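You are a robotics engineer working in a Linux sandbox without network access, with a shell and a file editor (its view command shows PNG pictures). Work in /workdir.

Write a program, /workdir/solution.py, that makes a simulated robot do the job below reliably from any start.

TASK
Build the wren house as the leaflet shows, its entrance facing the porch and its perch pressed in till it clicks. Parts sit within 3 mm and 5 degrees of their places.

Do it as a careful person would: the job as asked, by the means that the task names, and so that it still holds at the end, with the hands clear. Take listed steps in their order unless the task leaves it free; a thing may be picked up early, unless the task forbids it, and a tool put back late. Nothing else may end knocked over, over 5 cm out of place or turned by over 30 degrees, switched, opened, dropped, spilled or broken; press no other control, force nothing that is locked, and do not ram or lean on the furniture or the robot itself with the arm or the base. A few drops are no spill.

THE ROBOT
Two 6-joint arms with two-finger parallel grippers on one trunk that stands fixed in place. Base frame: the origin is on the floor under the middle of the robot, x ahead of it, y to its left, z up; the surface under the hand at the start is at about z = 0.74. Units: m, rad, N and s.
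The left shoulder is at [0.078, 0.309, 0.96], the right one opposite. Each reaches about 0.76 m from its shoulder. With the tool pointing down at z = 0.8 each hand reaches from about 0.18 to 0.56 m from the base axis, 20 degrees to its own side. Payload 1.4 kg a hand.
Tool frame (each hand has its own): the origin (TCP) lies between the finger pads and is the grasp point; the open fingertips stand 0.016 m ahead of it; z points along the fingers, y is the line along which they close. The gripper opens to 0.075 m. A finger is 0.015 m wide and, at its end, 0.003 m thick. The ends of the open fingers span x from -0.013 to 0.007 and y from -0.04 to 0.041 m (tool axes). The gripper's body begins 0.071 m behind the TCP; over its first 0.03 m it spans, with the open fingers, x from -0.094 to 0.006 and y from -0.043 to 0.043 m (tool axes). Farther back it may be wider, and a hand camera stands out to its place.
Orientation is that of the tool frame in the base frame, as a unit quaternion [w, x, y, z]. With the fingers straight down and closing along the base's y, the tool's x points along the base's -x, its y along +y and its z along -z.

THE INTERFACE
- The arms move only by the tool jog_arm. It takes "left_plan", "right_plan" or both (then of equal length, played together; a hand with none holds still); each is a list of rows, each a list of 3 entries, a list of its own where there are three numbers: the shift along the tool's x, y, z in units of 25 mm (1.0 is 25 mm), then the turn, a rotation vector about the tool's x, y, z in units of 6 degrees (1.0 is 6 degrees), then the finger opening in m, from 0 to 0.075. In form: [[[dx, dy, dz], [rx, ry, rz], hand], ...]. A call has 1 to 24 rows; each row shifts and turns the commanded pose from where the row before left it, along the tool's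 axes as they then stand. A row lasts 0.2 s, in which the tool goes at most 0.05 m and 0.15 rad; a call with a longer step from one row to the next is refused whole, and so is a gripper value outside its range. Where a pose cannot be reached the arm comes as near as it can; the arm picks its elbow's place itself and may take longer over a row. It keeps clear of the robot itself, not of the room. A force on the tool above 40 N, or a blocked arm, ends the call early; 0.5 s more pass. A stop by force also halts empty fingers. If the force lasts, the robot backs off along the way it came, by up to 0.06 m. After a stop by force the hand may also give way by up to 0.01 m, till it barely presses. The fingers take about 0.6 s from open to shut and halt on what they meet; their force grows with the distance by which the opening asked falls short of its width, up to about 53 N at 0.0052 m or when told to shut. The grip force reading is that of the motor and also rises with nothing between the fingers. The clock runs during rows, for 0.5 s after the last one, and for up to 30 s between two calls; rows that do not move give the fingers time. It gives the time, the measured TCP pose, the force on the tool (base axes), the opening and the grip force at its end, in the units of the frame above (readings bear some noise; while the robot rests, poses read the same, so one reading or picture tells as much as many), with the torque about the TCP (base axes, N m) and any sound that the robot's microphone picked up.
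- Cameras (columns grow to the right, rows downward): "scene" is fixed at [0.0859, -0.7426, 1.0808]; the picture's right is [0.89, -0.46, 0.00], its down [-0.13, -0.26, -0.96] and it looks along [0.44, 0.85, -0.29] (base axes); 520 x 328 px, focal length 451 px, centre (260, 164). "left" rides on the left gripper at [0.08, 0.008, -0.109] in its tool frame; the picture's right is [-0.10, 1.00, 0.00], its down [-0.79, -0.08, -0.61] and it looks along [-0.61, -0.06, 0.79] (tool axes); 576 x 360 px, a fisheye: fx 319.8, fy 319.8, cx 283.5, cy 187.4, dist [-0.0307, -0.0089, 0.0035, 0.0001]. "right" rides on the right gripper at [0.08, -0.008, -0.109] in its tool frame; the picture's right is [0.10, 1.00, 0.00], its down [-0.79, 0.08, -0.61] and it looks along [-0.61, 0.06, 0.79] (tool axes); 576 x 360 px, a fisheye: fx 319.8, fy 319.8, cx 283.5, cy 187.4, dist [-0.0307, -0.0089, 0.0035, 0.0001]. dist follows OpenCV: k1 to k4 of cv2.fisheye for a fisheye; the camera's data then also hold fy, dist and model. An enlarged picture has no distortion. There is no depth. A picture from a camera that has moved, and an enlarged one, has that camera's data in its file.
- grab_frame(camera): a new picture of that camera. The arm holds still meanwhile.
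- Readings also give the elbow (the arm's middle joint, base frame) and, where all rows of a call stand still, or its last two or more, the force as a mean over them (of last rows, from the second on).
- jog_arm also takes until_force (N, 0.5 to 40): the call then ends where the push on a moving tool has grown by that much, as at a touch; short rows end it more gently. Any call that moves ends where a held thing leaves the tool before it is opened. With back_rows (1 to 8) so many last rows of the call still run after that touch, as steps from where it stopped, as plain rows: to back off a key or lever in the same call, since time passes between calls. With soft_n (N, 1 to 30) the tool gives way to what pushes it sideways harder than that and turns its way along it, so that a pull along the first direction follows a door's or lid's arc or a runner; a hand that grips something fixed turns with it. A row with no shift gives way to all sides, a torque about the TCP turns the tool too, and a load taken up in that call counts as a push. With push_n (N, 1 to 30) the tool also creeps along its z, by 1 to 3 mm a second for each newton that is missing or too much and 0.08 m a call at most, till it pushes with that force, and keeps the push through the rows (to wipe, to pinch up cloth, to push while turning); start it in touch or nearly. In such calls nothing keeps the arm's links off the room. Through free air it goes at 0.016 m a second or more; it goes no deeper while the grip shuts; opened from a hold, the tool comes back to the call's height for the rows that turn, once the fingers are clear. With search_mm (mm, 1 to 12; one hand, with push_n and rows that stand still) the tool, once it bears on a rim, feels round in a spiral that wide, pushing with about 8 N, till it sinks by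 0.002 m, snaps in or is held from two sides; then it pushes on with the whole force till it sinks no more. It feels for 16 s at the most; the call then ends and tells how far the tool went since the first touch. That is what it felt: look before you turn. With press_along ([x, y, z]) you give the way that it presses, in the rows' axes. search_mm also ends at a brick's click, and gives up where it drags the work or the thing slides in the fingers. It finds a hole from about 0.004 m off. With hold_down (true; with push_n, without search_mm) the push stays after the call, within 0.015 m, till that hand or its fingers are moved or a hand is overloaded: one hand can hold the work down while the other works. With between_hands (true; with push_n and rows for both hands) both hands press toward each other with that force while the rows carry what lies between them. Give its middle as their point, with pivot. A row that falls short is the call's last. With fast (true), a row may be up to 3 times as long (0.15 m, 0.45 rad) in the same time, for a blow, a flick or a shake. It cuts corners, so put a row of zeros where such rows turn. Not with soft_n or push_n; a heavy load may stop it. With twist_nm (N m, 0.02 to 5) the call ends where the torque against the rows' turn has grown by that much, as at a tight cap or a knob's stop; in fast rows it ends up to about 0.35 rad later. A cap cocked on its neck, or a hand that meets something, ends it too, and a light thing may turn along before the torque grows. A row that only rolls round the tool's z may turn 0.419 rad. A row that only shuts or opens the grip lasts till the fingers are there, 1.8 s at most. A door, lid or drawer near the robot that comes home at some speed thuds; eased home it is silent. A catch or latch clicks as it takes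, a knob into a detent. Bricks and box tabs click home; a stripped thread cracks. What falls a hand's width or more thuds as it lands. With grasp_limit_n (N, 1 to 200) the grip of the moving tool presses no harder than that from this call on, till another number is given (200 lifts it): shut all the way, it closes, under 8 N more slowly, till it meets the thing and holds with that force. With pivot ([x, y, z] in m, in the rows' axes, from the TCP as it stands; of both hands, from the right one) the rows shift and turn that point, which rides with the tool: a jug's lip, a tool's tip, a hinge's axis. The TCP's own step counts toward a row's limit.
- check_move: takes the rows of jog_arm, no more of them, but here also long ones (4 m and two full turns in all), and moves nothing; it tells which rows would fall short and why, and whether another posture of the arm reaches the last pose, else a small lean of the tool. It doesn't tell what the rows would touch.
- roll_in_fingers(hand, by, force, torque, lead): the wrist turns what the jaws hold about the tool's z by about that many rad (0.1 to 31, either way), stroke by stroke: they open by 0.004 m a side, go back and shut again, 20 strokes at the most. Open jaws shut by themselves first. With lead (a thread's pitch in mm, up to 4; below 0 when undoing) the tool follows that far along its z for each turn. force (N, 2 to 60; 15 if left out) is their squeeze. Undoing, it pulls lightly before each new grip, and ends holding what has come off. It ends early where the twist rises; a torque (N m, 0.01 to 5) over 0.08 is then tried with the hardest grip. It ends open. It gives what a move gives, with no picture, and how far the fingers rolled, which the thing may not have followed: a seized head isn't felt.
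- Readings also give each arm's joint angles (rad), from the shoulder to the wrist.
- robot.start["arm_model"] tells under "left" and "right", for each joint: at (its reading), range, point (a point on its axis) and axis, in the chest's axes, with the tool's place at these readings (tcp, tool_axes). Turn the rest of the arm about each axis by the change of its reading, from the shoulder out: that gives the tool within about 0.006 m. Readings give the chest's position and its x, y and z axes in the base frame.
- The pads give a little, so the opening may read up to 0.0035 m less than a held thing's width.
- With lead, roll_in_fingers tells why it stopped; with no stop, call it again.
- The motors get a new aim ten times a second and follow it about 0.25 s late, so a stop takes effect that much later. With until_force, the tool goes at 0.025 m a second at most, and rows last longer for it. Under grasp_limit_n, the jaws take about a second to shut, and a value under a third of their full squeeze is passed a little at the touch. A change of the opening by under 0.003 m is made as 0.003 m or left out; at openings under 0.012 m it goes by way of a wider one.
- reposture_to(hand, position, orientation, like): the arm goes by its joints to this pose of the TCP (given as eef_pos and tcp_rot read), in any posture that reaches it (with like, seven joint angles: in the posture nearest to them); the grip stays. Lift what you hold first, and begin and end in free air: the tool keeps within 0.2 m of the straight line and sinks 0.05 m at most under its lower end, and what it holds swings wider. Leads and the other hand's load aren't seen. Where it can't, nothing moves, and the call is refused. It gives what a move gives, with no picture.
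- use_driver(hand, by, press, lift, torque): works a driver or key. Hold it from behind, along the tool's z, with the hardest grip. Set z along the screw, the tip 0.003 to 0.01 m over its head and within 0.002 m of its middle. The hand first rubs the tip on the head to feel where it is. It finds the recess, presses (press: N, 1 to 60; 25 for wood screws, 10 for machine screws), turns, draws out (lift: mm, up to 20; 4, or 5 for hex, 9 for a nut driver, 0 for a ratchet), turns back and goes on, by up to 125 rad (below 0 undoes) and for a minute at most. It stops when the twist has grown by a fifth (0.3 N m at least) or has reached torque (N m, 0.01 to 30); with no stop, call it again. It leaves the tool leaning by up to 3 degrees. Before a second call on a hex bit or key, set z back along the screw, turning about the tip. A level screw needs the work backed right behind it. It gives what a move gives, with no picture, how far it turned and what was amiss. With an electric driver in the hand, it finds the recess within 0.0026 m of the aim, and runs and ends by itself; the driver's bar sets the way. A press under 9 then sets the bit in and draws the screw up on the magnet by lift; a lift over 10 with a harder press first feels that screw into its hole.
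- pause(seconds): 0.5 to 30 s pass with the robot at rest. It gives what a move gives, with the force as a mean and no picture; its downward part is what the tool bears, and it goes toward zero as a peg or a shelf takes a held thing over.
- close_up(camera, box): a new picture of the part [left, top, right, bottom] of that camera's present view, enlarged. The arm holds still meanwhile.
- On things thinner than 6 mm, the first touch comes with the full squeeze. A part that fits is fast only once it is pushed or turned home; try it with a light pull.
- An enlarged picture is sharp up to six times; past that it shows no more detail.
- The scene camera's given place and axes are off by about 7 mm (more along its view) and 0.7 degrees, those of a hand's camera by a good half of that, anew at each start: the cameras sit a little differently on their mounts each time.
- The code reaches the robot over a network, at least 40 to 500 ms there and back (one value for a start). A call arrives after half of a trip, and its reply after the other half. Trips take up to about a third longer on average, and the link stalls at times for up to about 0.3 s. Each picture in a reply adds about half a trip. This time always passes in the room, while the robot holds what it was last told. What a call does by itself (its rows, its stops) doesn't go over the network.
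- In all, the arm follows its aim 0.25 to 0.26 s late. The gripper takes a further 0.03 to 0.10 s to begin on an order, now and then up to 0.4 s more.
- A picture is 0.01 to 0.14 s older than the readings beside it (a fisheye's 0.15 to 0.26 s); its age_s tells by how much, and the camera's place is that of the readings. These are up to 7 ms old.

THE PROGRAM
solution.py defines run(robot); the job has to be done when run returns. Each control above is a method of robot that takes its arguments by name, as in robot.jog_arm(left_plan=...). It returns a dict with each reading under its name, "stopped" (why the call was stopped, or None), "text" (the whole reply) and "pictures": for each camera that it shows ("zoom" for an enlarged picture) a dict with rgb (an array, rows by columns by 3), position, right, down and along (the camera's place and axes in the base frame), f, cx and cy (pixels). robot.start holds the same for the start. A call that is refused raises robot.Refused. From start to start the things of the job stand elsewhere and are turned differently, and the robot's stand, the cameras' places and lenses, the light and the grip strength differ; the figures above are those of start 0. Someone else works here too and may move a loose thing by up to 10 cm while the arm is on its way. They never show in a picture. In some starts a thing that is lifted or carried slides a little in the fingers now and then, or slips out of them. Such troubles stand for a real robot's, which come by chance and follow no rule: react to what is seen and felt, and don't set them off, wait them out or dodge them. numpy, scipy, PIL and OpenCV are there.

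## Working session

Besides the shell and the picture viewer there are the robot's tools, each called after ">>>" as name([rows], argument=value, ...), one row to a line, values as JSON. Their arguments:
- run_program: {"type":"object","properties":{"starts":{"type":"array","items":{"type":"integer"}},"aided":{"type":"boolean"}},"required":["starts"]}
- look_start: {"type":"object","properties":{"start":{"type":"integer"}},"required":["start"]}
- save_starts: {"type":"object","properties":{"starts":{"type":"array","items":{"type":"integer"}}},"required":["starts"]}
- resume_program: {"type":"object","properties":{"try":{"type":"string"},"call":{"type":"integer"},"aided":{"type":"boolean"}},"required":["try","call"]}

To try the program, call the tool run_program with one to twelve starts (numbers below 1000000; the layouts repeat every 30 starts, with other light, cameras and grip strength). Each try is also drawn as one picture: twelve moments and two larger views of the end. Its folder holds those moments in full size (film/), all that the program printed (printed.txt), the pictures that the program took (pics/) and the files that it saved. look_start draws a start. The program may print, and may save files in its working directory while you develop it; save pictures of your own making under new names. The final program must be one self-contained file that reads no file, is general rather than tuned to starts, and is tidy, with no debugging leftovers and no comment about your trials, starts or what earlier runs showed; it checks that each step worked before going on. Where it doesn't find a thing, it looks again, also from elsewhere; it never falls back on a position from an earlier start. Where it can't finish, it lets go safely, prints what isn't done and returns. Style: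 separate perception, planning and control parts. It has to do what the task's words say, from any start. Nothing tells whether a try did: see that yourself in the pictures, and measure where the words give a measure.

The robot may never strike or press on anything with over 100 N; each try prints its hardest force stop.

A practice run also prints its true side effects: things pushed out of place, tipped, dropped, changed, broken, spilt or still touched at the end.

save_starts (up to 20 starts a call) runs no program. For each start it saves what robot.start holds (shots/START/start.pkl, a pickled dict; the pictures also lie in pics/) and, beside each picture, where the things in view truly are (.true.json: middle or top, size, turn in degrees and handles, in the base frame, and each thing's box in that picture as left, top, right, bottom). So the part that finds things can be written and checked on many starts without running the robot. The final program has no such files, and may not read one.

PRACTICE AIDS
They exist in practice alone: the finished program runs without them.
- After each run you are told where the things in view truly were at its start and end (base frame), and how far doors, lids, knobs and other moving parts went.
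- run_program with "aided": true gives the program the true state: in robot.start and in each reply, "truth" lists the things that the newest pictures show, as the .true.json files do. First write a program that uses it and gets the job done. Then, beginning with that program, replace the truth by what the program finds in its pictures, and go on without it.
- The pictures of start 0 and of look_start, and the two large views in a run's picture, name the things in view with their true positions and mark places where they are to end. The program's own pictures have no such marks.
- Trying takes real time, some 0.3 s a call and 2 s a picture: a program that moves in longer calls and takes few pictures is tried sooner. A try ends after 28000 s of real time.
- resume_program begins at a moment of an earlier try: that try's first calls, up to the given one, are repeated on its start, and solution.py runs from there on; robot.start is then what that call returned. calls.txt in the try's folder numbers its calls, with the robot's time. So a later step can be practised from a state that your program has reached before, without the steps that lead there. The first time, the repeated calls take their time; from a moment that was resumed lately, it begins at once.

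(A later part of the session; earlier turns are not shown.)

```bash
cd /workdir/src; cat f_plan.py
```

```text
from d_scene import *

# ======================================================================================================================
# Planning: sites, grips and routes
# ======================================================================================================================

HOVER = 16.0
DETOUR, FAILURE = 4.0, 3.0
LIFT = shift(z=22)
PARKING = {"left": shift(245, 410, 1005) @ DOWN, "right": shift(245, -410, 1005) @ DOWN}
NEAR_SITES = np.array([SAME, shift(7, 7) @ turn("z", 3), shift(-7, 7) @ turn("z", -3), shift(y=-9)])
HAND_MARKS = np.array([(0, 0, 16), (80, 0, -110), (-90, 45, -80), (-90, -45, -80)]) * MM


class Setback(Exception):
    """A step cannot be planned, or did not work out."""


class Grip:
    """A hand, its tool's pose in the frame of the thing that it takes, the width held and the opening before."""

    def __init__(self, hand, shape, turned, index):
        grips = GRIPS[shape]
        self.hand, self.tool = hand, LIKE_TURNS[shape][turned] @ grips.tools[index]
        self.width, self.opening = grips.widths[index], grips.openings[index]


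class Fitting:
    """A held part and its seat, given in the floor's frame. Lengths along its way count in mm from the first touch."""

    def __init__(self, scene, part, seat):
        self.scene, self.part, self.seat = scene, part, seat
        way, self.guided, leads = WAYS[part.shape]
        self.way, self.leads = np.array(way), np.array(leads) * MM

    def tool(self, out, aside=SAME):
        """The tool's pose with the part so far out, and so displaced in the floor's frame."""
        return (self.scene.where(self.scene.house) @ aside @ self.seat @ drawn_out(self.part.shape, self.guided + out)
                @ inv(self.part.local))

    def offsets(self, aside=SAME):
        """How far the leading points are from where they are to end."""
        return apply(inv(self.scene.where(self.scene.house) @ aside @ self.seat) @ self.scene.where(self.part), self.leads) - self.leads

    def miss(self, aside=SAME):
        return np.linalg.norm(np.cross(self.offsets(aside), self.way), axis=1).max()

    def depth(self):
        return self.guided + (self.offsets() @ self.way).min() / MM

    def dithers(self):
        """Displacements across the way for one try after another."""
        u, v = (np.roll(self.way, k) @ self.seat[:3, :3].T for k in (1, 2))
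        return [SAME, SAME] + [shift(*w) for w in (u + v, -u - v, u - v, v - u, 2.2 * u, -2.2 * u, 2.2 * v, -2.2 * v)]


def travel(A, B):
    """How far the hand's farthest point moves between tool poses."""
    return np.linalg.norm(apply(A, HAND_MARKS) - apply(B, HAND_MARKS), axis=-1).max(-1)


def cheapest(costs):
    """The indices of the finite costs, the cheapest first."""
    order = np.argsort(costs, axis=None)[:np.isfinite(costs).sum()]
    return zip(*np.unravel_index(order, costs.shape))


def shortest_way(nodes, weights, free):
    """The shortest chain from nodes[0] to nodes[1] whose links are all free, or None. Links are tested as needed."""
    lengths, passed = np.linalg.norm((nodes[:, None] - nodes) * weights, axis=2) + 0.04, set()
    for _ in range(500):
        before, chain = dijkstra(lengths, indices=1, return_predecessors=True)[1], [0]
        if before[0] < 0:
            break
        while chain[-1] != 1:
            chain.append(before[chain[-1]])
        for link in zip(chain, chain[1:]):
            if link not in passed and not free(*nodes[list(link)]):
                lengths[link] = lengths[link[::-1]] = np.inf
                break
            passed.add(link)
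        else:
            return nodes[chain]
    return None


def flat_poses(rows, height):
    """Level poses at a height in mm, from rows of x, y and heading."""
    rows = np.atleast_2d(rows)
    T = np.tile(shift(z=height), (len(rows), 1, 1))
    T[:, :3, :3], T[:, :2, 3] = spin(2, rows[:, 2]), rows[:, :2]
    return T


def place_poses(shape, places):
    """In the floor's frame, each way for a part to sit in these places, and its pose when it hovers before them."""
    seats = np.array([place @ like for place in places for like in LIKE_TURNS[shape]])
    return seats, ASIDE.get(shape, SAME) @ seats @ drawn_out(shape, WAYS[shape][1] + HOVER)


def let_go(widths):
    """The opening that lets go of a thing of that width."""
    return np.minimum(widths + 14 * MM, 0.075)


class Hunt:
    """Spots on the bench, weighted by how likely it is that a missing thing is there."""

    def __init__(self, scene, thing):
        self.scene, self.thing = scene, thing
        grid = np.mgrid[0.2:0.68:0.03, -0.54:0.57:0.03].reshape(2, -1).T
        self.spots = np.array([(x, y, (scene.support((x, y, 0)) + 8) * MM) for x, y in grid])
        self.nearness = 1 / (1 + (cdist(grid, grid) / 0.05) ** 2) ** 2
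        last = next((near.local[:2, 3] for near in (thing, scene.tray) if near.local is not None), grid.mean(0))
        self.weights = 1 / (1 + (np.linalg.norm(grid - last, axis=1) / 0.08) ** 2) ** 2

    def next_spot(self):
        best = np.argmax(self.nearness @ self.weights)
        self.weights *= 1 - 0.5 * self.nearness[best]
        return self.spots[best]

    def searched(self, view):
        near = np.linalg.norm(self.spots - view.camera[:3, 3], axis=1) < 0.42
        self.weights[near & view.shows(self.spots, self.scene.blinds(view.hand, self.thing))] *= 0.25


class Planner:
    """Plans from what the scene holds. Costs grow near the joints' ends and near the shunned tool poses, at which
    work has failed; they are infinite for what cannot be done."""

    ROUTE_ROOM = 0.016

    def __init__(self, scene):
        self.scene, self.random = scene, np.random.default_rng(0)
        self.shunned = {hand: [] for hand in HANDS}

    # ---- reach and room

    def strain(self, hand, *stages):
        margin = np.min([self.scene.margin(hand, tools) for tools in stages], axis=0)
        return np.where(margin > 3, 4 / np.maximum(margin, 3), np.inf)

    def spheres(self, hand, tools, gaps):
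        links, radii = self.scene.arms[hand].spheres(self.scene.posture(hand, tools)[0])
        return np.concatenate([links[:, 2:], hand_centres(tools, gaps)], axis=1), np.r_[radii[2:], HAND_RADII]

    def room(self, hand, tools, gaps, bodies, load=None, other=None):
        """The least distance of an arm and its load from the bodies, the furniture and the other arm's spheres."""
        bodies = bodies + FURNITURE
        centres, radii = self.spheres(hand, tools, gaps)
        least = clearance(centres, radii, bodies)
        if load is not None:
            carried = tools @ load.local
            skin = apply(carried, load.shape.skin)
            small = np.vstack([apply(T, shape.skin) for shape, T in bodies if shape not in (TRAY, LEAFLET)])
            least = np.min([least, clearance(skin, 0, bodies), clearance(apply(inv(carried), small), 0, [(load.shape, SAME)])], axis=0)
            centres, radii = np.concatenate([centres, skin], axis=1), np.r_[radii, np.zeros(skin.shape[1])]
        if other is not None:
            points, sizes = other
            near = ((centres.min(1) < points.max(0) + 0.12) & (centres.max(1) > points.min(0) - 0.12)).all(1)
            for row in np.flatnonzero(near):
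                least[row] = min(least[row], (cdist(centres[row], points) - radii[:, None] - sizes).min())
        return least

    def other_arm(self, hand, tool=None):
        """The spheres of the arm that is not this hand's, as it stands or with its tool at that pose."""
        other = OTHER[hand]
        centres, radii = self.spheres(other, (self.scene.tool(other) if tool is None else tool)[None], self.scene.gap[other])
        return centres[0], radii

    def rate(self, hand, tools, hovers, gaps, bodies, other=None):
        """The costs of working at these tool poses, coming from those, with the fingers so far open."""
        costs = self.strain(hand, tools, hovers)
        rows = np.isfinite(costs)
        gaps = np.broadcast_to(gaps, costs.shape)[rows]
        room = np.minimum(*(self.room(hand, T[rows], gaps, bodies, other=other) for T in (shift(z=1.5) @ tools, hovers)))
        costs[rows] += np.where(room > 0, 1 - np.minimum(room / 0.006, 1), np.inf)
        for tool in self.shunned[hand]:
            costs += FAILURE * np.maximum(1 - travel(tools, tool) / 0.06, 0)
        return costs

    # ---- ways for an arm

    def route(self, hand, goal):
        """Joint readings between which an arm can go straight, from where it is to a pose of its tool."""
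        scene, load = self.scene, self.scene.load(hand)
        if scene.margin(hand, goal) < 1:
            raise Setback("the pose is out of reach")
        bodies, other = scene.bodies(load), self.other_arm(hand)
        ends = np.array([scene.q[hand], scene.angles(hand, goal)])
        end_tools = scene.tool(hand, ends)
        end_room = self.room(hand, end_tools, scene.gap[hand], bodies, load, other)

        def clear(q):
            tools = scene.tool(hand, q)
            need = (end_room - 0.0015 + 0.12 * travel(tools[:, None], end_tools)).min(1)
            return self.room(hand, tools, scene.gap[hand], bodies, load, other) >= np.minimum(need, self.ROUTE_ROOM)

        def free(a, b):
            way = travel(*(scene.tool(hand, np.linspace(a, b, 9))[k] for k in (slice(8), slice(1, 9)))).sum()
            q = np.linspace(a, b, 3 + int(way / 0.01))
            return clear(q[::4]).all() and clear(q).all()

        if free(*ends):
            return ends
        line = scene.tool(hand, np.linspace(*ends, 5))
        for spread in (0.04, 0.08, 0.14):
            scatter = self.random.normal(size=(400, 6)) * spread * [1, 1, 1, 3, 3, 5] + [0, 0, spread, 0, 0, 0]
            tools = [shift(z=z) @ T for z in (30, 60, 100, 150) for T in line]
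            tools += [pose(rot(x[3:]) @ T[:3, :3], T[:3, 3] + x[:3]) for x, T in zip(scatter, self.random.choice(line, 400))]
            q = scene.angles(hand, np.array(tools)[scene.margin(hand, np.array(tools)) > 3])
            way = shortest_way(np.vstack([ends, q[clear(q)][:70]]), [0.4, 0.35, 0.3, 0.2, 0.2, 0.1], free)
            if way is not None:
                return way
        raise Setback("there is no free route")

    def way_out(self, hand, tool, gap, ways=None, load=None, other=None):
        """The end of the best short straight way from a tool pose in a tight spot into the open, and the room there."""
        bodies, lengths = self.scene.bodies(load), np.arange(0, 81, 4) * MM
        if ways is None:
            level = unit(np.cross(tool[:3, 1], (0, 1e-6, 1)))
            up = np.cross(level, tool[:3, 1])
            ways = [up, -tool[:3, 2], unit(up - tool[:3, 2]), unit(up + 2 * level), unit(up - 2 * level), (0, 0, 1)]
        options = []
        for k, way in enumerate(ways):
            tools = np.array([pose(None, np.multiply(way, length)) @ tool for length in lengths])
            room = self.room(hand, tools, gap, bodies, load, other)
            good = (self.scene.margin(hand, tools) > 2) & ((room > min(room[0] - 0.001, 0)) | (load is not None))
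            tightest = np.minimum.accumulate(room)
            if load is None:
                room = np.minimum(room, self.room(hand, tools, 0.0, bodies))
            count = 1 + np.logical_and.accumulate(good[1:]).sum()
            options += zip((room + tightest - 0.03 * lengths - 0.0007 * k)[:count], tools, room)
        return max(options, key=lambda option: option[0])[1:]

    def way_off(self, thing):
        """The direction in which to take a thing away: out of a socket that it is in, else up."""
        T = self.scene.where(thing)
        for socket in self.scene.sockets(thing):
            if np.linalg.norm((T - socket)[:3, 3]) < 0.025 and T[:3, :3] @ WAYS[thing.shape][0] @ socket[:3, :3] @ WAYS[thing.shape][0] > 0.9:
                return -socket[:3, :3] @ WAYS[thing.shape][0]
        return np.array([0, 0, 1.0])

    def viewpoints(self, hand, point):
        """Tool poses at which a hand's camera has a point before it, from different sides, the handiest first."""
        scene, load = self.scene, self.scene.load(hand)
        aims = np.array([pose(None, -apply(scene.mounts[hand], distance * unit((aside, -0.28, 1))))
                         for distance in (0.28, 0.35, 0.43) for aside in (-0.35, 0, 0.35)])
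        tools = np.concatenate([pose(None, point) @ turn("z", heading) @ DOWN @ turn("y", tilt) @ aims
                                for heading in range(0, 360, 20) for tilt in (-30, -15, 0, 15)])
        eyes = (tools @ scene.mounts[hand])[:, :3, 3] - point
        costs = self.strain(hand, tools) + travel(tools, scene.tool(hand)) + 3 * np.linalg.norm(eyes, axis=1)
        rows, (centres, radii) = np.isfinite(costs), self.other_arm(hand)
        room = self.room(hand, tools[rows], scene.gap[hand], scene.bodies(load), load, (centres, radii + 0.02))
        costs[rows] += np.where(room > self.ROUTE_ROOM + 0.002, 0, np.inf)
        chosen, sides = [], unit(eyes)
        for k, in cheapest(costs):
            if (sides[chosen] @ sides[k] < np.cos(np.radians(14))).all():
                chosen.append(k)
        return tools[chosen]

    def witnesses(self, hand, part):
        """Poses from which a free hand's camera tells how a part stands to the house, the most telling first."""
        scene, (way, _, leads) = self.scene, WAYS[part.shape]
        leads, across = np.array(leads) * MM, np.eye(3) - np.outer(way, way)
        known = np.linalg.inv(doubt(2, 1.5)) + 0.3 * scene.promise(OTHER[hand], scene.tool(OTHER[hand]), part)

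        def scatter(tool):
            covariance = np.linalg.inv(known + scene.promise(hand, tool, part))
            slopes = [across @ carry_over(pose(None, lead))[:3] for lead in leads]
            return np.sqrt(max(np.trace(J @ covariance @ J.T) for J in slopes))

        tools = self.viewpoints(hand, apply(scene.where(part), leads.mean(0)))[:30]
        return tools[np.argsort([scatter(tool) * (1 + 0.01 * k) for k, tool in enumerate(tools)])]

    # ---- taking and placing

    def picking(self, hand, shape, T, bodies):
        """For each like turn and grip, the cost of taking a part that lies at T."""
        grips = GRIPS[shape]
        tools = T @ LIKE_TURNS[shape][:, None] @ grips.tools
        return self.rate(hand, tools, LIFT @ tools, grips.openings, bodies) + grips.costs

    def placing(self, hand, part, places, tools, widths):
        """For each seat in these places and each of these grips, the cost of putting a part in."""
        house, (seats, hovers) = self.scene.where(self.scene.house), place_poses(part.shape, places)
        return self.rate(hand, house @ seats[:, None] @ tools, house @ hovers[:, None] @ tools, let_go(widths),
                         self.scene.bodies(part))

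    def place_costs(self, part, place):
        """For each hand and grip, the cost of putting a part into a place."""
        grips = GRIPS[part.shape]
        return np.array([self.placing(hand, part, [place], grips.tools, grips.widths).min(0) for hand in HANDS])

    def seat(self, part, place):
        """The best seat in a place for a part as it is held, in the floor's frame, or None."""
        costs = self.placing(part.on, part, [place], inv(part.local)[None], self.scene.gap[part.on])
        return place_poses(part.shape, [place])[0][np.argmin(costs)] if costs.min() < 3 * FAILURE else None

    def errand(self, shape):
        """The loose part of that shape to take next, its place, and a grip: one that can put it in, if there is
        one, else one that can lay it down for such a grip. None if there is neither."""
        scene, grips, places = self.scene, GRIPS[shape], self.scene.free_places(shape)
        loose = [part for part in scene.parts if part.shape is shape and part.on is not scene.house and not part.missing]
        takes = [np.array([self.picking(hand, shape, scene.where(part), scene.bodies(part)) for hand in HANDS]) for part in loose]
        puts = [self.place_costs(loose[0], place) for place in places]
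        table = np.array([[min((take + put[:, None]).min(), take.min() + put.min() + DETOUR, 99) for put in puts] for take in takes])
        order = min(permutations(range(len(places)), len(loose)), key=lambda order: table[range(len(loose)), order].sum())
        k = np.argmin(table[range(len(loose)), order])
        part, place, take, put = loose[k], places[order[k]], takes[k], puts[order[k]]
        for direct, costs in ((True, take + put[:, None]), (False, take)):
            for arm, turned, index in list(cheapest(costs))[:25]:
                grip = Grip(HANDS[arm], shape, turned, index)
                if (self.way_out(grip.hand, scene.where(part) @ grip.tool, grip.opening)[1] > 0.005
                        and (direct or self.stopover(part, put, grip.hand, grips.tools[index], grip.width) is not None)):
                    return part, place, grip
        return None

    def open_spots(self, shape, rest, margin, bodies, step, degrees):
        """Poses in which a shape would lie, as rest does, on the bench or the tray with a margin all round."""
        scene = self.scene
        corners = np.vstack([apply(scene.where(thing), np.vstack(thing.shape.corners)) for thing in (scene.rack, scene.tray)])
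        lo, hi = corners.min(0), corners.max(0)
        grid = np.mgrid[lo[0]:hi[0]:step, lo[1]:hi[1]:step, 0:6.28:np.radians(degrees)].reshape(3, -1).T
        spots = flat_poses(grid, 0) @ rest
        spots[:, 2, 3] += [(BENCH if shape is FLOOR else scene.support(p)) * MM for p in spots[:, :3, 3]]
        edges = ConvexHull(corners[:, :2]).equations
        skin = apply(spots, shape.skin[::2])
        inside = (skin[..., :2] @ edges[:, :2].T + edges[:, 2]).max((1, 2)) < (0.03 if shape is FLOOR else -margin)
        spots, skin = spots[inside], skin[inside]
        if shape is not FLOOR:
            rim = clearance(skin, 0, [body for body in bodies if body[0] is BORDER], margin) >= margin / 2
            spots, skin, bodies = spots[rim], skin[rim], [body for body in bodies if body[0] not in (TRAY, BORDER)]
        return spots[clearance(skin, 0, bodies, margin) >= margin]

    def stopover(self, part, put, hand, tool, width):
        """Where a part that a hand holds so is best laid down to be taken anew, given its place_costs; or None."""
        shape, grips, bodies = part.shape, GRIPS[part.shape], self.scene.bodies(part)
        rest, likes = RESTS[shape][0], LIKE_TURNS[shape]
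        spots = self.open_spots(shape, rest, 0.025, bodies, 0.035, 30)

        def depths(tools, gaps):
            """For each like turn and each grip, how far the hand would reach below the surface."""
            centres = hand_centres((rest @ likes[:, None] @ tools).reshape(-1, 4, 4), np.tile(gaps, len(likes)))
            return (HAND_RADII - centres[..., 2]).max(1).reshape(len(likes), -1)

        def strains(arm, tools, fit):
            tools, costs = spots[:, None] @ (likes[:, None] @ tools)[fit], np.full((len(spots),) + fit.shape, np.inf)
            costs[:, fit] = self.strain(arm, tools, LIFT @ tools)
            return costs

        put, depth, fit = dict(zip(HANDS, put)), depths(tool[None], [let_go(width)]), depths(grips.tools, grips.openings) < 0.001
        onward = np.min([(strains(arm, grips.tools, fit) + grips.costs + put[arm]).min((1, 2)) for arm in HANDS], axis=0)
        onward += 2 * np.linalg.norm(spots[:, :3, 3] - self.scene.where(part)[:3, 3], axis=1)
        costs = strains(hand, tool[None], depth < 0.005) + 200 * np.maximum(depth, 0) + onward[:, None, None]
        for k, turned, _ in list(cheapest(costs))[:30]:
            T = pose(None, (0, 0, max(depth[turned, 0], 0))) @ spots[k] @ likes[turned]
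            if (np.isfinite(self.rate(hand, (T @ tool)[None], (LIFT @ T @ tool)[None], let_go(width), bodies)).all()
                    and any(np.isfinite(self.picking(arm, shape, spots[k], bodies) + put[arm]).any() for arm in HANDS)):
                return T
        return None

    def backing_costs(self, hand, house, bodies, other=None):
        tools, hovers = (house @ shift(y=back) @ BACKINGS for back in (5, 25))
        return self.rate(OTHER[hand], tools, hovers, 0.0, bodies, other) + 1 + BACKINGS[:, 1, 2]

    def backing(self, hand, tool):
        """In the floor's frame, the best pose for the other hand to back the house while this one is at tool."""
        costs = self.backing_costs(hand, self.scene.where(self.scene.house), self.scene.bodies(), self.other_arm(OTHER[hand], tool))
        if not np.isfinite(costs).any():
            raise Setback("the other hand cannot back the house")
        return BACKINGS[np.argmin(costs)]

    # ---- the house's site

    def steps_left(self):
        """For each shape with loose parts, and each of its free places: the tool poses, in the floor's frame, that put
        a part in and hover before that; the openings after; for each hand and part the costs of getting those grips."""
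        scene, steps = self.scene, {}
        for shape in PLACES:
            grips, later = GRIPS[shape], LEAFLET_ORDER[LEAFLET_ORDER.index(shape):]
            loose = [part for part in scene.parts if part.shape is shape and part.on is not scene.house]
            gone = [part for part in scene.parts if part.shape not in later]
            takes = np.array([[np.zeros(len(grips.costs)) if part.missing else
                               self.picking(hand, shape, scene.where(part), scene.bodies(part, scene.house, *gone)).min(0)
                               for part in loose] for hand in HANDS])
            for place in scene.free_places(shape):
                tools, hovers = ((T[:, None] @ grips.tools).reshape(-1, 4, 4) for T in place_poses(shape, [place]))
                index = np.arange(len(tools)) % len(grips.tools)
                built = [body for body in finished_house(*later[later.count(shape):]) if body[1] is not place]
                keep = clearance(hand_centres(tools, let_go(grips.widths[index])), HAND_RADII, built) > 0.001
                keep &= (hand_centres(tools, 0.0)[..., 2] - HAND_RADII).min(1) > -0.018
                getting = np.minimum(takes, DETOUR * (3 if shape in BOARDS else 1) + grips.costs)
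                steps.setdefault(shape, []).append((tools[keep], hovers[keep], let_go(grips.widths[index[keep]]), getting[..., index[keep]]))
        return steps

    def site_costs(self, sites, steps, thorough):
        """For each pose of the floor, the cost of these steps; unless thorough, with no regard to what is in the way."""
        scene, total = self.scene, np.zeros(len(sites))
        bodies = scene.bodies(scene.house, *scene.parts)
        for shape, places in steps.items():
            table = []
            for tools, hovers, gaps, getting in places:
                tools, hovers, row = sites[:, None] @ tools, sites[:, None] @ hovers, []
                for hand, gets in zip(HANDS, getting):
                    put = self.rate(hand, tools, hovers, gaps, bodies) if thorough else self.strain(hand, tools, hovers)
                    if shape is PERCH and thorough:
                        put += self.backing_costs(hand, sites[:, None], bodies).min(1, keepdims=True)
                    row.append((put + gets[:, None]).min(2))
                table.append(np.min(row, axis=0))
            total += np.min([sum(costs[k] for costs, k in zip(table, order)) for order in permutations(range(len(table)))], axis=0)
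        return total

    def sites(self):
        """Poses for the floor from which the house can be built, even if it ends a little off them, the best first.
        None stands for staying put."""
        scene, steps = self.scene, self.steps_left()
        now, bodies = scene.where(scene.house), scene.bodies(scene.house)
        sites = self.open_spots(FLOOR, RESTS[FLOOR][0], 0.018, bodies, 0.025, 15)
        sites = np.concatenate([now[None], sites[clearance(apply(sites, (0, 0, 0.1))[:, :1], 0.12, FURNITURE[:1]) > 0]])
        moves = np.array([0] + [0.6 + apart(now, site)[0] / 400 + apart(now, site)[1] / 300 for site in sites[1:]])
        bounds, costs = self.site_costs(sites, steps, False) + moves, np.full(len(sites), np.inf)
        order = [k for k, in cheapest(bounds)]
        for first in range(0, len(order), 20):
            rows = order[first:first + 20]
            if bounds[rows[0]] > np.sort(costs)[min(2, len(costs) - 1)]:
                break
            near = self.site_costs((sites[rows] @ NEAR_SITES[:, None]).reshape(-1, 4, 4), steps, True).reshape(-1, len(rows))
            costs[rows] = np.minimum(near, near[0] + 6).mean(0) + moves[rows]
        return [sites[k] if k else None for k, in cheapest(costs)]

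    def can_build(self):
        """Whether the steps that are left can be done with the house where it is."""
        return np.isfinite(self.site_costs(self.scene.where(self.scene.house)[None], self.steps_left(), True)[0])

    def slide(self, site):
        """A grip on the floor, and poses along which it slides the floor toward a site: all the way, if one can."""
        scene = self.scene
        now, bodies, grips = scene.where(scene.house), scene.bodies(scene.house), GRIPS[FLOOR]
        start, change = np.r_[now[:2, 3], np.arctan2(now[1, 0], now[0, 0])], rotvec(inv(now) @ site)[2]
        ends = np.array([start, np.r_[site[:2, 3], start[2] + change]])

        def room(rows):
            return clearance(apply(flat_poses(rows, BENCH + 18), FLOOR.skin), 0, bodies)

        def steps(a, b):
            return np.linspace(a, b, 2 + int(np.linalg.norm((b - a) * [1, 1, 0.12]) / 0.008))

        def free(a, b):
            rows = steps(a, b)
            return (room(rows) >= np.minimum(0.01, room(start) - 0.001 + 0.1 * np.linalg.norm((rows - start) * [1, 1, 0.1], axis=1))).all()

        rows = start + self.random.random((300, 1)) * (ends[1] - start) + self.random.normal(size=(300, 3)) * [0.03, 0.04, 0.3]
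        way = shortest_way(np.vstack([ends, rows[room(rows) > 0.012][:60]]), [1, 1, 0.1], free)
        if way is None:
            raise Setback("there is no free way for the floor")
        path = flat_poses(np.vstack([steps(a, b)[1:] for a, b in zip(way, way[1:])]), BENCH + 18)
        options = []
        for hand in HANDS:
            standing = [body for body in scene.bodies() if body[0] is not FLOOR]
            take = self.picking(hand, FLOOR, now, standing)[0]
            tools = path[:, None] @ grips.tools
            along = np.maximum.accumulate(self.rate(hand, tools, LIFT @ tools, grips.openings, bodies))
            for index in np.flatnonzero(np.isfinite(take + along[0])):
                count = np.isfinite(along[:, index]).sum()
                options.append((-count, take[index] + along[count - 1, index], hand, index))
        if not options:
            raise Setback("no hand can take the floor")
        count, _, hand, index = min(options)
        return Grip(hand, FLOOR, 0, index), path[:-count]
```

```bash
cd /workdir/src; cat h_job.py
```

```text
from g_control import *

# ======================================================================================================================
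# The job
# ======================================================================================================================


def overview(x, y, z, heading):
    return shift(x, y, z) @ turn("z", heading) @ DOWN


OVERVIEWS = {"right": [overview(330, -40, 955, 42), overview(415, -220, 960, 10), overview(235, -240, 980, 0)],
             "left": [overview(345, 130, 980, -28), overview(395, 340, 980, 0), overview(250, 340, 995, 0)]}
FINGERTIPS = np.array([(0, -15, 16), (0, 15, 16)]) * MM
SPIRAL = np.array([np.interp(k, (0, 36, 48), (0, 7.5 * MM, 0)) * rot((0, 0.65 * k, 0))[:, 0] for k in range(49)])


class Builder:
    """Builds the house step by step, and looks after each step whether it worked."""

    STEPS_PER_PART = 24

    def __init__(self, robot):
        self.control = Control(robot)
        self.scene = self.control.scene
        self.planner = Planner(self.scene)
        self.surveys, self.sited, self.sighted = 0, False, set()
        self.place = self.grip = self.setback = None

    # ---- moving

    def go(self, hand, tool):
        for _ in range(2):
            self.control.follow(hand, self.planner.route(hand, tool))
            if travel(self.scene.tool(hand), tool) < 0.03:
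                return
        raise Setback(f"the {hand} arm falls short of its goal")

    def go_to_any(self, hand, tools):
        """Takes a hand to the first of these poses that it gets to; tells whether there was one."""
        for tool in tools:
            try:
                route = self.planner.route(hand, tool)
            except Setback:
                continue
            self.control.follow(hand, route)
            return True
        return False

    def park(self, hand):
        if travel(self.scene.tool(hand), PARKING[hand]) > 0.08:
            self.go(hand, PARKING[hand])

    def withdraw(self, hand, ways=None):
        """Takes a hand, and what it holds, straight out of a tight spot."""
        scene, planner, load = self.scene, self.planner, self.scene.load(hand)
        ways = ways if load is None else [planner.way_off(load)]
        tool = planner.way_out(hand, scene.tool(hand), scene.gap[hand], ways, load, planner.other_arm(hand))[0]
        if travel(tool, scene.tool(hand)) > 0.001:
            self.control.move(hand, tool)

    @contextmanager
    def working_at(self, hand, tool):
        """A setback in this block makes the planner shun the tool pose."""
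        try:
            yield
        except Setback:
            self.planner.shunned[hand].append(tool)
            raise

    # ---- looking

    def views(self, hand, *things):
        """A whole picture of a hand's camera, or an enlarged one where that holds all of the things."""
        points = np.vstack([apply(self.scene.where(thing), thing.shape.skin) for thing in things])
        return [self.control.look(hand, self.control.box_round(hand, points))]

    def require(self, thing, seen):
        if not seen:
            if not thing.held:
                self.scene.lose(thing)
            raise Setback(f"the {thing.shape.name} is not seen where it should be")

    def see(self, hand, thing, twins=False):
        """Measures a thing that should be in view."""
        root = self.scene.root(thing)
        self.require(root, self.scene.sight(self.views(hand, root, thing), thing, twins))

    def see_at_house(self, part, hands):
        """Measures the house and a part at it with the cameras of these hands. Gives those of the two that were seen."""
        scene, seen = self.scene, set()
        if part.held:
            scene.loosen_load(part.on, 0.5)
        for hand in hands:
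            views = self.views(hand, scene.house, part)
            if scene.sight(views, scene.house):
                seen.add(scene.house)
            if part.shape is PERCH:
                views = self.views(hand, part)
                scene.loosen_house(0.5)
                scene.sight(views, scene.house)
            if scene.sight(views, part):
                seen.add(part)
        self.sighted |= seen
        return seen

    def watch(self, hand, part):
        """Takes a free hand to one pose after another till its camera sees a part at the house; tells whether it does."""
        self.control.fingers(hand, OPEN)
        tools = self.planner.witnesses(hand, part)
        return any(self.go_to_any(hand, tools[first:first + 3]) and part in self.see_at_house(part, [hand]) for first in (0, 3, 6))

    def survey(self):
        """Looks over the bench with both hands, each time from somewhat other poses, and finds the things."""
        views, aside = [], shift(*np.minimum(self.surveys, 1) * self.planner.random.uniform(-25, 25, 3))
        self.surveys += 1
        for hand, tools in OVERVIEWS.items():
            self.park(OTHER[hand])
            self.control.fingers(hand, OPEN)
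            measured = self.surveys > 1
            for tool in tools:
                if self.go_to_any(hand, [aside @ tool, tool]):
                    views.append(self.control.look(hand))
                    measured = measured or self.scene.find_fingers(self.control.look(hand, FINGER_BOX))
        self.scene.take_stock(views)

    def spot(self, hand, hunt):
        """Searches a new picture for a missing thing, and tells whether an enlarged one bears a find out."""
        scene, thing, view = self.scene, hunt.thing, self.control.look(hand)
        for other in (scene.house, scene.rack, scene.tray):
            scene.sight([view], other)
        last = thing.local
        if scene.search([view], thing, RESTS[thing.shape], scene.sockets(thing)):
            if scene.sight(self.views(hand, thing), thing, True):
                return True
            thing.local, thing.missing = last, True
        hunt.searched(view)
        return False

    def find(self, thing):
        """Searches for a thing, again and again where it is likeliest to be."""
        scene, hunt = self.scene, Hunt(self.scene, thing)
        free = [hand for hand in HANDS if scene.load(hand) is None]
        for count in range(14):
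            spot = hunt.next_spot()
            hands = sorted(free, key=lambda hand: np.linalg.norm(scene.tool(hand)[:3, 3] - spot))
            if count == 0 and self.spot(hands[0], hunt):
                return
            for hand in hands:
                self.park(OTHER[hand])
                tools = self.planner.viewpoints(hand, spot)[:4]
                if self.go_to_any(hand, np.roll(tools, -count, axis=0)):
                    self.control.fingers(hand, OPEN)
                    if self.spot(hand, hunt):
                        return
                    break
        raise Setback(f"the {thing.shape.name} is not to be found")

    # ---- taking and letting go

    def take(self, thing, grip):
        """Shuts the fingers on a thing."""
        scene, control, hand = self.scene, self.control, grip.hand

        def miss():
            return np.abs(apply(scene.tool(hand), FINGERTIPS) - apply(scene.where(thing) @ grip.tool, FINGERTIPS)).max()

        self.park(OTHER[hand])
        planned = scene.where(thing) @ grip.tool
        hover = self.planner.way_out(hand, planned, grip.opening)[0]
        with self.working_at(hand, planned):
            control.fingers(hand, min(scene.gap[hand], grip.opening))
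            self.go(hand, hover)
            control.fingers(hand, grip.opening)
            self.see(hand, thing, twins=True)
            tool = scene.where(thing) @ grip.tool
            if travel(planned, tool) > 0.025 or np.linalg.norm((tool - planned)[:3, 3]) > 0.012:
                return
            hover = tool @ inv(planned) @ hover
            control.move(hand, hover, pose(tool[:3, :3], tool[:3, 3] + 0.005 * unit((hover - tool)[:3, 3])), step=0.01)
            self.see(hand, thing)
            if travel(scene.where(thing) @ grip.tool, tool) > 0.015:
                raise Setback(f"the {thing.shape.name} has been moved")
            control.settle(hand, scene.where(thing) @ grip.tool, miss, 0.001)
            control.fingers(hand, SHUT)
            if not -0.0035 < scene.gap[hand] - grip.width < 0.002:
                control.fingers(hand, grip.opening)
                control.move(hand, hover)
                raise Setback(f"the fingers missed the {thing.shape.name}")
        scene.grasp(thing, hand, grip.tool)
        self.grip = grip

    def release(self, thing, opening=None):
        scene, hand = self.scene, thing.on
        scene.put(thing, None, scene.where(thing), doubt(2, 2))
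        self.control.fingers(hand, opening or let_go(scene.gap[hand]))

    def lay_down(self, part, put):
        """Lays a part where it can be taken with a better grip, given the costs of putting it in with each."""
        scene, hand = self.scene, part.on
        self.park(OTHER[hand])
        scene.loosen_load(hand, 1.2)
        scene.sight(self.views(hand, part), part)
        for grip in [inv(part.local), self.grip.tool] + [inv(slip @ part.local) for slip in SLIPS[:4]]:
            T = self.planner.stopover(part, put, hand, grip, scene.gap[hand])
            if T is not None:
                break
        else:
            raise Setback(f"the {part.shape.name} can be laid down nowhere")
        lowest = [apply(resting, part.shape.skin)[:, 2].min() for resting in (T, T @ grip @ part.local)]
        tool = pose(None, (0, 0, max(lowest[0] - lowest[1], 0))) @ T @ grip
        with self.working_at(hand, tool):
            self.go(hand, LIFT @ tool)
            views = [self.control.look(hand)]
            for thing in (scene.tray, scene.house):
                scene.sight(views, thing)
            self.control.move(hand, shift(z=6) @ tool)
            self.control.move(hand, shift(z=-1.5) @ tool, step=0.002)
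        self.release(part)
        scene.put(part, None, scene.resting_pose(part, T), doubt(3, 3))
        self.withdraw(hand)
        self.see(hand, part)

    # ---- the steps

    def lay_floor(self):
        """Slides the floor to where the hands can build on it, unless it is there."""
        scene, house = self.scene, self.scene.house
        for site in self.planner.sites()[:12]:
            if site is None:
                break
            try:
                grip, path = self.planner.slide(site)
            except Setback:
                continue
            self.take(house, grip)
            if house.held:
                self.control.move(grip.hand, *(shift(z=0.5) @ path @ inv(house.local))[::-3][::-1], step=0.02)
                self.release(house, grip.opening)
                self.withdraw(grip.hand, [(0, 0, 1)])
                self.see(grip.hand, house)
                self.sited = max(apart(scene.where(house), site)) < 10 and self.planner.can_build()
            return
        self.sited = True

    def fetch(self, shape):
        errand = self.planner.errand(shape)
        if errand is None:
            self.sited = self.planner.can_build()
            for part in self.scene.parts:
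                if part.shape is shape and part.on is None:
                    self.scene.lose(part)
            raise Setback(f"no grip on the {shape.name} leads to its place")
        part, self.place, grip = errand
        self.take(part, grip)
        self.withdraw(grip.hand)

    def deliver(self, part):
        """Puts a held part into its place, or lays it down if its grip does not allow that."""
        scene, control, hand, shape = self.scene, self.control, part.on, part.shape
        seat = self.planner.seat(part, self.place)
        if seat is None:
            return self.lay_down(part, self.planner.place_costs(part, self.place))
        fitting, aside = Fitting(scene, part, seat), ASIDE.get(shape, SAME)
        self.park(OTHER[hand])
        with self.working_at(hand, fitting.tool(-fitting.guided)):
            self.go(hand, fitting.tool(HOVER, aside))
            scene.loosen_load(hand, 1.5, 0.2)
            self.sighted.clear()
            self.see_at_house(part, [hand])
            if travel(scene.tool(hand), fitting.tool(HOVER, aside)) > 0.03:
                return
            hands = [OTHER[hand], hand] if self.watch(OTHER[hand], part) else [hand]
            self.see_at_house(part, [hand])
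            for thing in (scene.house, part):
                self.require(thing, thing in self.sighted)
            if travel(scene.tool(hand), fitting.tool(HOVER, aside)) > 0.03:
                return
            control.move(hand, fitting.tool(10, aside), fitting.tool(5, twist(twist_of(aside) / 4)))
            (self.press if shape is PERCH else self.insert)(fitting, hands)
        self.release(part)
        if shape is not PERCH:
            self.withdraw(hand)
            self.check(part, seat, hands)
        scene.attach(part, seat)

    def aim(self, fitting, hands, dither):
        """Brings a part's leading points just before their holes."""
        hand = fitting.part.on
        self.see_at_house(fitting.part, hands)
        if travel(self.scene.tool(hand), fitting.tool(5)) > 0.025:
            raise Setback(f"the {fitting.part.shape.name} has slid in the fingers")
        self.control.settle(hand, fitting.tool(2, dither), lambda: fitting.miss(dither), 0.0007)

    def insert(self, fitting, hands):
        """Lowers a part from just before its place into it."""
        shape, hand = fitting.part.shape, fitting.part.on
        for dither in fitting.dithers():
            self.aim(fitting, hands, dither)
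            self.control.move(hand, fitting.tool(-fitting.guided - 2, dither), step=0.003, until_force=10)
            self.scene.loosen_house(3 if shape is PANEL else 1)
            if fitting.depth() > fitting.guided - 2.5:
                return
            self.control.move(hand, fitting.tool(5))
            self.scene.loosen_load(hand, 1.2, 0.2)
        raise Setback(f"the {shape.name} does not go in")

    def press(self, fitting, hands):
        """Backs the house with the free hand, finds the hole with the perch's tip, and presses it in till it clicks."""
        scene, control, perch = self.scene, self.control, fitting.part
        hand, backer = perch.on, OTHER[perch.on]
        self.see_at_house(perch, hands)
        backing = self.planner.backing(hand, fitting.tool(-fitting.guided))
        control.fingers(backer, SHUT)
        self.go(backer, scene.where(scene.house) @ shift(y=25) @ backing)
        control.clicked = False
        for dither in fitting.dithers():
            scene.sight([control.look(backer)], scene.house)
            control.move(backer, scene.where(scene.house) @ shift(y=3) @ backing)
            control.move(backer, scene.where(scene.house) @ backing, step=0.002)
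            scene.loosen_house(1)
            self.aim(fitting, [hand], dither)
            control.move(hand, fitting.tool(-1, dither), step=0.002)
            self.push(perch, (1.5, 7), SPIRAL)
            if fitting.depth() > 2:
                self.push(perch, (13, 18, 23, 27))
            if control.clicked:
                return
            control.move(hand, fitting.tool(6), step=0.003)
            scene.loosen_house(3)
        raise Setback("the perch does not click")

    def push(self, perch, forces, stirring=None):
        """Squeezes the house between the perch and the other hand with one force after another till it clicks, under
        the first of them stirring the perch through these offsets in the floor's frame; then eases off and looks."""
        scene, hand, axes = self.scene, perch.on, self.scene.where(self.scene.house)[:3, :3]
        squeeze = Squeeze(self.control, {hand: (perch.local[:3, 3], axes[:, 1]), OTHER[hand]: (FINGERTIPS.mean(0), -axes[:, 1])})
        for newtons in forces:
            if not self.control.clicked:
                squeeze.to(newtons)
            if stirring is not None and newtons == forces[0]:
                squeeze.stir(hand, stirring @ axes.T)
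        squeeze.ease()
        scene.loosen_house(3)
        scene.loosen_load(hand, 0.7)
        self.see_at_house(perch, [hand])

    def check(self, part, seat, hands):
        """Looks whether a part that was let go sits in its place."""
        scene = self.scene
        scene.put(part, None, scene.where(scene.house) @ seat, doubt(2, 2))
        self.require(part, part in self.see_at_house(part, hands) or any(self.watch(hand, part) for hand in HANDS))
        mm, degrees = min((apart(scene.where(scene.house) @ seat @ like, scene.where(part)) for like in LIKE_TURNS[part.shape]), key=sum)
        if mm > 2.7 or degrees > 4:
            raise Setback(f"the {part.shape.name} sits {mm:.1f} mm and {degrees:.1f} degrees off its place")

    # ---- the whole

    def left_to_do(self):
        left = list(LEAFLET_ORDER)
        for part in self.scene.parts:
            if part.on is self.scene.house:
                left.remove(part.shape)
        return left

    def step(self):
        scene, shape = self.scene, self.left_to_do()[0]
        bases = [scene.house, scene.tray] + [scene.rack] * (shape in BOARDS)
        missing = [thing for thing in bases + [part for part in scene.parts if part.shape is shape] if thing.missing]
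        held = [part for part in scene.parts if part.held]
        if any(thing.local is None for thing in (scene.house, scene.rack, scene.tray)):
            self.survey()
        elif missing:
            self.find(missing[0])
        elif held:
            self.deliver(held[0])
        elif not self.sited:
            self.lay_floor()
        else:
            self.fetch(shape)

    def attempt(self, action, *arguments):
        """Does something; tells whether that went without a setback."""
        try:
            action(*arguments)
        except Setback as setback:
            self.setback = setback
            return False
        return True

    def free_hands(self):
        """Takes both hands out of tight spots."""
        if self.scene.house.held:
            self.release(self.scene.house, self.grip.opening)
        for hand in HANDS:
            self.attempt(self.withdraw, hand)

    def add_part(self):
        """Takes steps till one more part is in its place; tells whether that came about."""
        count = len(self.left_to_do())
        for _ in range(self.STEPS_PER_PART):
            if not self.attempt(self.step):
                self.free_hands()
            if len(self.left_to_do()) < count:
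                return True
        return False

    def finish(self):
        """Lays down what is still held and takes the hands away."""
        for part in self.scene.parts:
            if part.held:
                self.attempt(self.lay_down, part, np.zeros((len(HANDS), len(GRIPS[part.shape].costs))))
        self.free_hands()
        for hand in HANDS + HANDS:
            self.attempt(self.park, hand)

    def build(self):
        done = all(self.add_part() for _ in LEAFLET_ORDER)
        if not done:
            print(f"Not in place: {', '.join(shape.name for shape in self.left_to_do())}. Last setback: {self.setback}.")
        self.finish()


def run(robot):
    Builder(robot).build()
```

```bash
cd /workdir/dev; cat ed.py; cat hooks.py; cat mock2.py; cat mkexp.sh; cat resume_part.py
```

```text
def edit(f,pairs):
    f='/workdir/src/'+f; s=open(f).read()
    for a,b in pairs:
        if isinstance(a,tuple):
            assert s.count(a[0])==1,(f,a[0],s.count(a[0]))
            i=s.index(a[0]); j=s.index(a[1],i) if a[1] else len(s); s=s[:i]+b+s[j:]
        else:
            assert s.count(a)==1,(f,a,s.count(a)); s=s.replace(a,b)
    open(f,'w').write(s)
"""Development hooks: log calls, draw fits."""
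import sys,time,pickle,traceback,cv2,numpy as np,os
def wrap(G):
    run0=G['run']; np.set_printoptions(precision=1,suppress=True,linewidth=220)
    def run(robot):
        out=sys.stdout; log=open('log.txt','w',buffering=1); sys.stdout=log; os.makedirs('v',exist_ok=True)
        S={'n':0,'b':None,'calls':0}; MM=1e-3
        def md(x): return np.r_[x[:3]*1e3,np.degrees(x[3:])]
        def nm(a):
            if isinstance(a,G['Thing']): return a.shape.name
            if isinstance(a,G['Shape']): return a.name
            if isinstance(a,str): return a
            if isinstance(a,G['Grip']): return 'grip%s'%md(G['twist_of'](a.tool))
            return ''
        def trace(cls,name):
            f=getattr(cls,name,None)
            if f is None: return
            def g(self,*a,**k):
                S['b']=self; print('%6.1f #%d %s %s'%(self.control.reply['time'],S['calls'],name.upper(),' '.join(nm(x) for x in a)))
                if name in('fetch','deliver','lay_floor','find') and G.get('STOP_AT') and G['STOP_AT'](name,a): raise KeyboardInterrupt
                return f(self,*a,**k)
            setattr(cls,name,g)
        for n,f in list(vars(G['Builder']).items()):
            if callable(f) and n in('survey','find','take','release','lay_down','lay_floor','fetch','deliver','insert','press','push','check','watch','withdraw','finish'): trace(G['Builder'],n)
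        depth=G['Fitting'].depth
        def _depth(self):
            d=depth(self); print('   => depth %.1f of %.0f offsets'%(d,self.guided),(self.offsets()*1e3).ravel()); return d
        G['Fitting'].depth=_depth
        attach=G['Scene'].attach
        def _attach(self,part,place):
            print('   => placed',part.shape.name,min((md(G['twist_of'](G['inv'](self.where(self.house)@place@l)@self.where(part))) for l in G['LIKE_TURNS'][part.shape]),key=lambda x:abs(x).sum())); attach(self,part,place)
        G['Scene'].attach=_attach
        note=G['Control']._note
        def _note(self,r,steps):
            q0=dict(self.scene.q); note(self,r,steps); S['calls']+=1
            extra=[l for l in r['text'].split('\n') if not l.startswith(('left_','right_','time','chest','left joints','right joints'))]
            for h in G['HANDS']:
                if h in S.get('hands',()):
                    T=self.scene.tool(h); e=md(G['twist_of'](G['inv'](self.scene.tool(h,S['goal'][h]))@T))
                    print('       %s p%s lag%s F%s gap %.1f %s'%(h[0],T[:3,3]*1e3,e,np.array(r.get(h+'_mean force',r[h+'_force'])),self.scene.gap[h]*1e3,S.get('opt') or ''),(r['stopped'] or '')[:70],' / '.join(e for e in extra if not e.startswith('stopped')))
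        G['Control']._note=_note
        jog=G['Control'].jog
        def _jog(self,commands,**k):
            S['hands']=list(commands); S['opt']='U' if k else ''
            if len(commands)>1: S['goal']={h:self.scene.q[h] for h in commands}
            return jog(self,commands,**k)
        G['Control'].jog=_jog
        play=G['Control']._play
        def _play(self,hand,path,**k):
            S['goal']={hand:np.array(path[-1])}
            return play(self,hand,path,**k)
        G['Control']._play=_play
        weigh=G['Scene']._accept
        def _accept(self,hand,thing,fit):
            S['odd']=-1 if thing.missing else self._weigh(hand,thing,fit)[1]; return weigh(self,hand,thing,fit)
        G['Scene']._accept=_accept
        look=G['Control'].look
        def _look(self,hand,box=None):
            v=look(self,hand,box); v.cast=self.casts[hand]; v.gap=self.scene.gap[hand]; S['n']+=1; S['calls']+=1; v.n=S['n']; v.im=np.clip(v.rgb,0,255).astype(np.uint8).copy(); cv2.imwrite('v/%03d.jpg'%v.n,v.im[...,::-1]); return v
        G['Control'].look=_look
        def draw(f):
            for o in f.outlines:
                v=o.view; miss,w,_=o.match(f.pose,0); px=v.project(G['apply'](o.to_camera@f.pose,o.points))
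                for p,m,ww,c in zip(px,miss,w,o.crease):
                    ok=abs(m)<1.3 and ww>0.03
                    if ok or not c: cv2.circle(v.im,tuple(np.round(np.clip(p,-9e3,9e3)*16).astype(int).tolist()),12,(0,255,0) if ok else (255,0,255),-1,cv2.LINE_AA,4)
                cv2.imwrite('v/%03d.jpg'%v.n,v.im[...,::-1])
        fit0=G['Scene']._fit
        def _fit(self,*a,**k):
            f=fit0(self,*a,**k); S.setdefault('fits',[]).append(f); return f
        G['Scene']._fit=_fit
        def seen(name):
            f0=getattr(G['Scene'],name)
            def g(self,views,thing,*a,**k):
                root=self.root(thing); S['fits']=[]; h=views[0].hand; miss=root.missing
                if name=='sight' and miss: return None
                before=None if root.local is None else G['inv'](self.tool(h,views[0].q))@self.where(root)
                if os.path.exists('/workdir/dev/KEEP') and S['n']>10:
                    pickle.dump(dict(name=name,views=[{k:getattr(v,k) for k in('n','hand','q','cast','gap')} for v in views],state=dump(self),thing=self.things.index(thing)),open('v/%03d_%s_%d.pkl'%(views[0].n,name,self.things.index(thing)),'wb'))
                f=f0(self,views,thing,*a,**k); best=f or max(S['fits'],key=lambda f:f.merit,default=None)
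                d='' if f is None or before is None else md(G['twist_of'](G['inv'](before)@G['inv'](self.tool(h,views[0].q))@self.where(root)))
                if best is not None and (f or name=='sight'): draw(best)
                if best is not None and (best.count>25 or f): print('         v%03d%s %s %s %s %.2f/%d'%(f.outlines[0].view.n if f else views[0].n,(f.outlines[0].view if f else views[0]).hand[0],name,root.shape.name,'ok' if f else 'FAIL',best.share,best.count),d,'s%.0f'%S.get('odd',0) if f else '')
                return f
            setattr(G['Scene'],name,g)
        def dump(sc):
            return dict(errors=sc.errors,cov=sc.covariance,q=sc.q,gap=sc.gap,mounts=sc.mounts,things=[(t.on if not isinstance(t.on,G['Thing']) else sc.things.index(t.on),t.local,t.missing) for t in sc.things])
        for n in('sight','search','search_wide'): seen(n)
        ff=G['Scene'].find_fingers
        def find_fingers(self,v):
            m=self.mounts[v.hand]; r=ff(self,v); print('         v%03d fingers'%v.n,r,md(G['twist_of'](G['inv'](m)@self.mounts[v.hand]))); return r
        G['Scene'].find_fingers=find_fingers
        def say(*a,**k):
            print('!!',*a,**k); print(*a,file=out,**k)
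        G['print']=say
        def attempt(self,action,*a):
            try: action(*a)
            except G['Setback'] as e: self.setback=e; say(e); return False
            return True
        G['Builder'].attempt=attempt
        pickle.dump(robot.start,open('start.pkl','wb'))
        t0=time.process_time()
        try: run0(robot)
        except KeyboardInterrupt: pass
        except Exception: traceback.print_exc(file=log); print(traceback.format_exc()[-300:],file=out)
        if S['b']:
            sc=S['b'].scene; pickle.dump(dump(sc),open('end.pkl','wb'))
            print('errors',{h:np.degrees(sc.errors[h][:12]) for h in sc.errors},'cpu',time.process_time()-t0)
        sys.stdout=out
    return run
import sys
args=sys.argv[1:]; sys.argv=sys.argv[:1]
exec(open('mock.py').read())
def trace(name):
    f=getattr(Builder,name)
    def g(self,*a,**k):
        d=[]
        for x in a:
            if isinstance(x,Thing): d.append(x.shape.name+str((self.scene.where(x)[:3,3]*1e3).round()))
            if isinstance(x,Grip): d.append(x.hand+str(np.r_[twist_of(x.tool)[:3]*1e3,np.degrees(twist_of(x.tool)[3:])].round()))
        print('   ',name,*d); return f(self,*a,**k)
    setattr(Builder,name,g)
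for n in ('take','lay_down','deliver','release'): trace(n)
for LAY in [int(a) for a in args]:
    m=Mock(LAY); t0=time.time(); b=Builder(m); b.build(); print(LAY,'left',[s.name for s in b.left_to_do()],'sim %.0f calls %d pics %d cpu %.0f'%(m.t,m.calls,m.pics,time.time()-t0),flush=True)
#!/bin/bash
# mkexp.sh EXPERIMENT_FILE : solution = sources + resume support + experiment + hooks
cd /workdir/src; python build.py /tmp/plain.py >/dev/null; python build.py /tmp/withdev.py dev >/dev/null
n=$(wc -l < /tmp/plain.py)
( cat /tmp/plain.py ../dev/resume_part.py $1; tail -n +$((n+1)) /tmp/withdev.py ) > ../solution.py


def restored(robot, run, n):
    """Dev: a Builder with the state saved before view n of a run."""
    import glob, pickle
    d = glob.glob('/workdir/runs/' + run + '*')[0]
    D = pickle.load(open(sorted(glob.glob(d + '/v/%03d_*.pkl' % n))[0], 'rb')); st = D['state']
    now, first = robot.start, pickle.load(open(d + '/start.pkl', 'rb'))
    class Proxy:
        start = first
        def __getattr__(self, k): return getattr(robot, k)
    b = Builder(Proxy()); sc, c = b.scene, b.control
    sc.errors, sc.covariance, sc.q, sc.mounts = st['errors'], st['cov'], st['q'], st['mounts']
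    for t, (on, local, missing) in zip(sc.things, st['things']):
        t.on = sc.things[on] if isinstance(on, int) else on; t.local = local; t.missing = missing
    for f in sorted(glob.glob(d + '/v/*.pkl'))[::-1]:
        for v in pickle.load(open(f, 'rb'))['views']: c.casts.setdefault(v['hand'], v['cast'])
        if len(c.casts) == 2: break
    for h in HANDS:
        c.first_pictures[h] = [None] * 4; c.drives[h] = Drive(sc.arms[h].inverse(read_pose(now, h))[0])
        c.openings[h] = SHUT if sc.load(h) or now[h + '_finger_gap'] < 0.002 else min(now[h + '_finger_gap'], OPEN)
    c._note(now, {}); b.surveys, b.sited = 1, True
    return b
```

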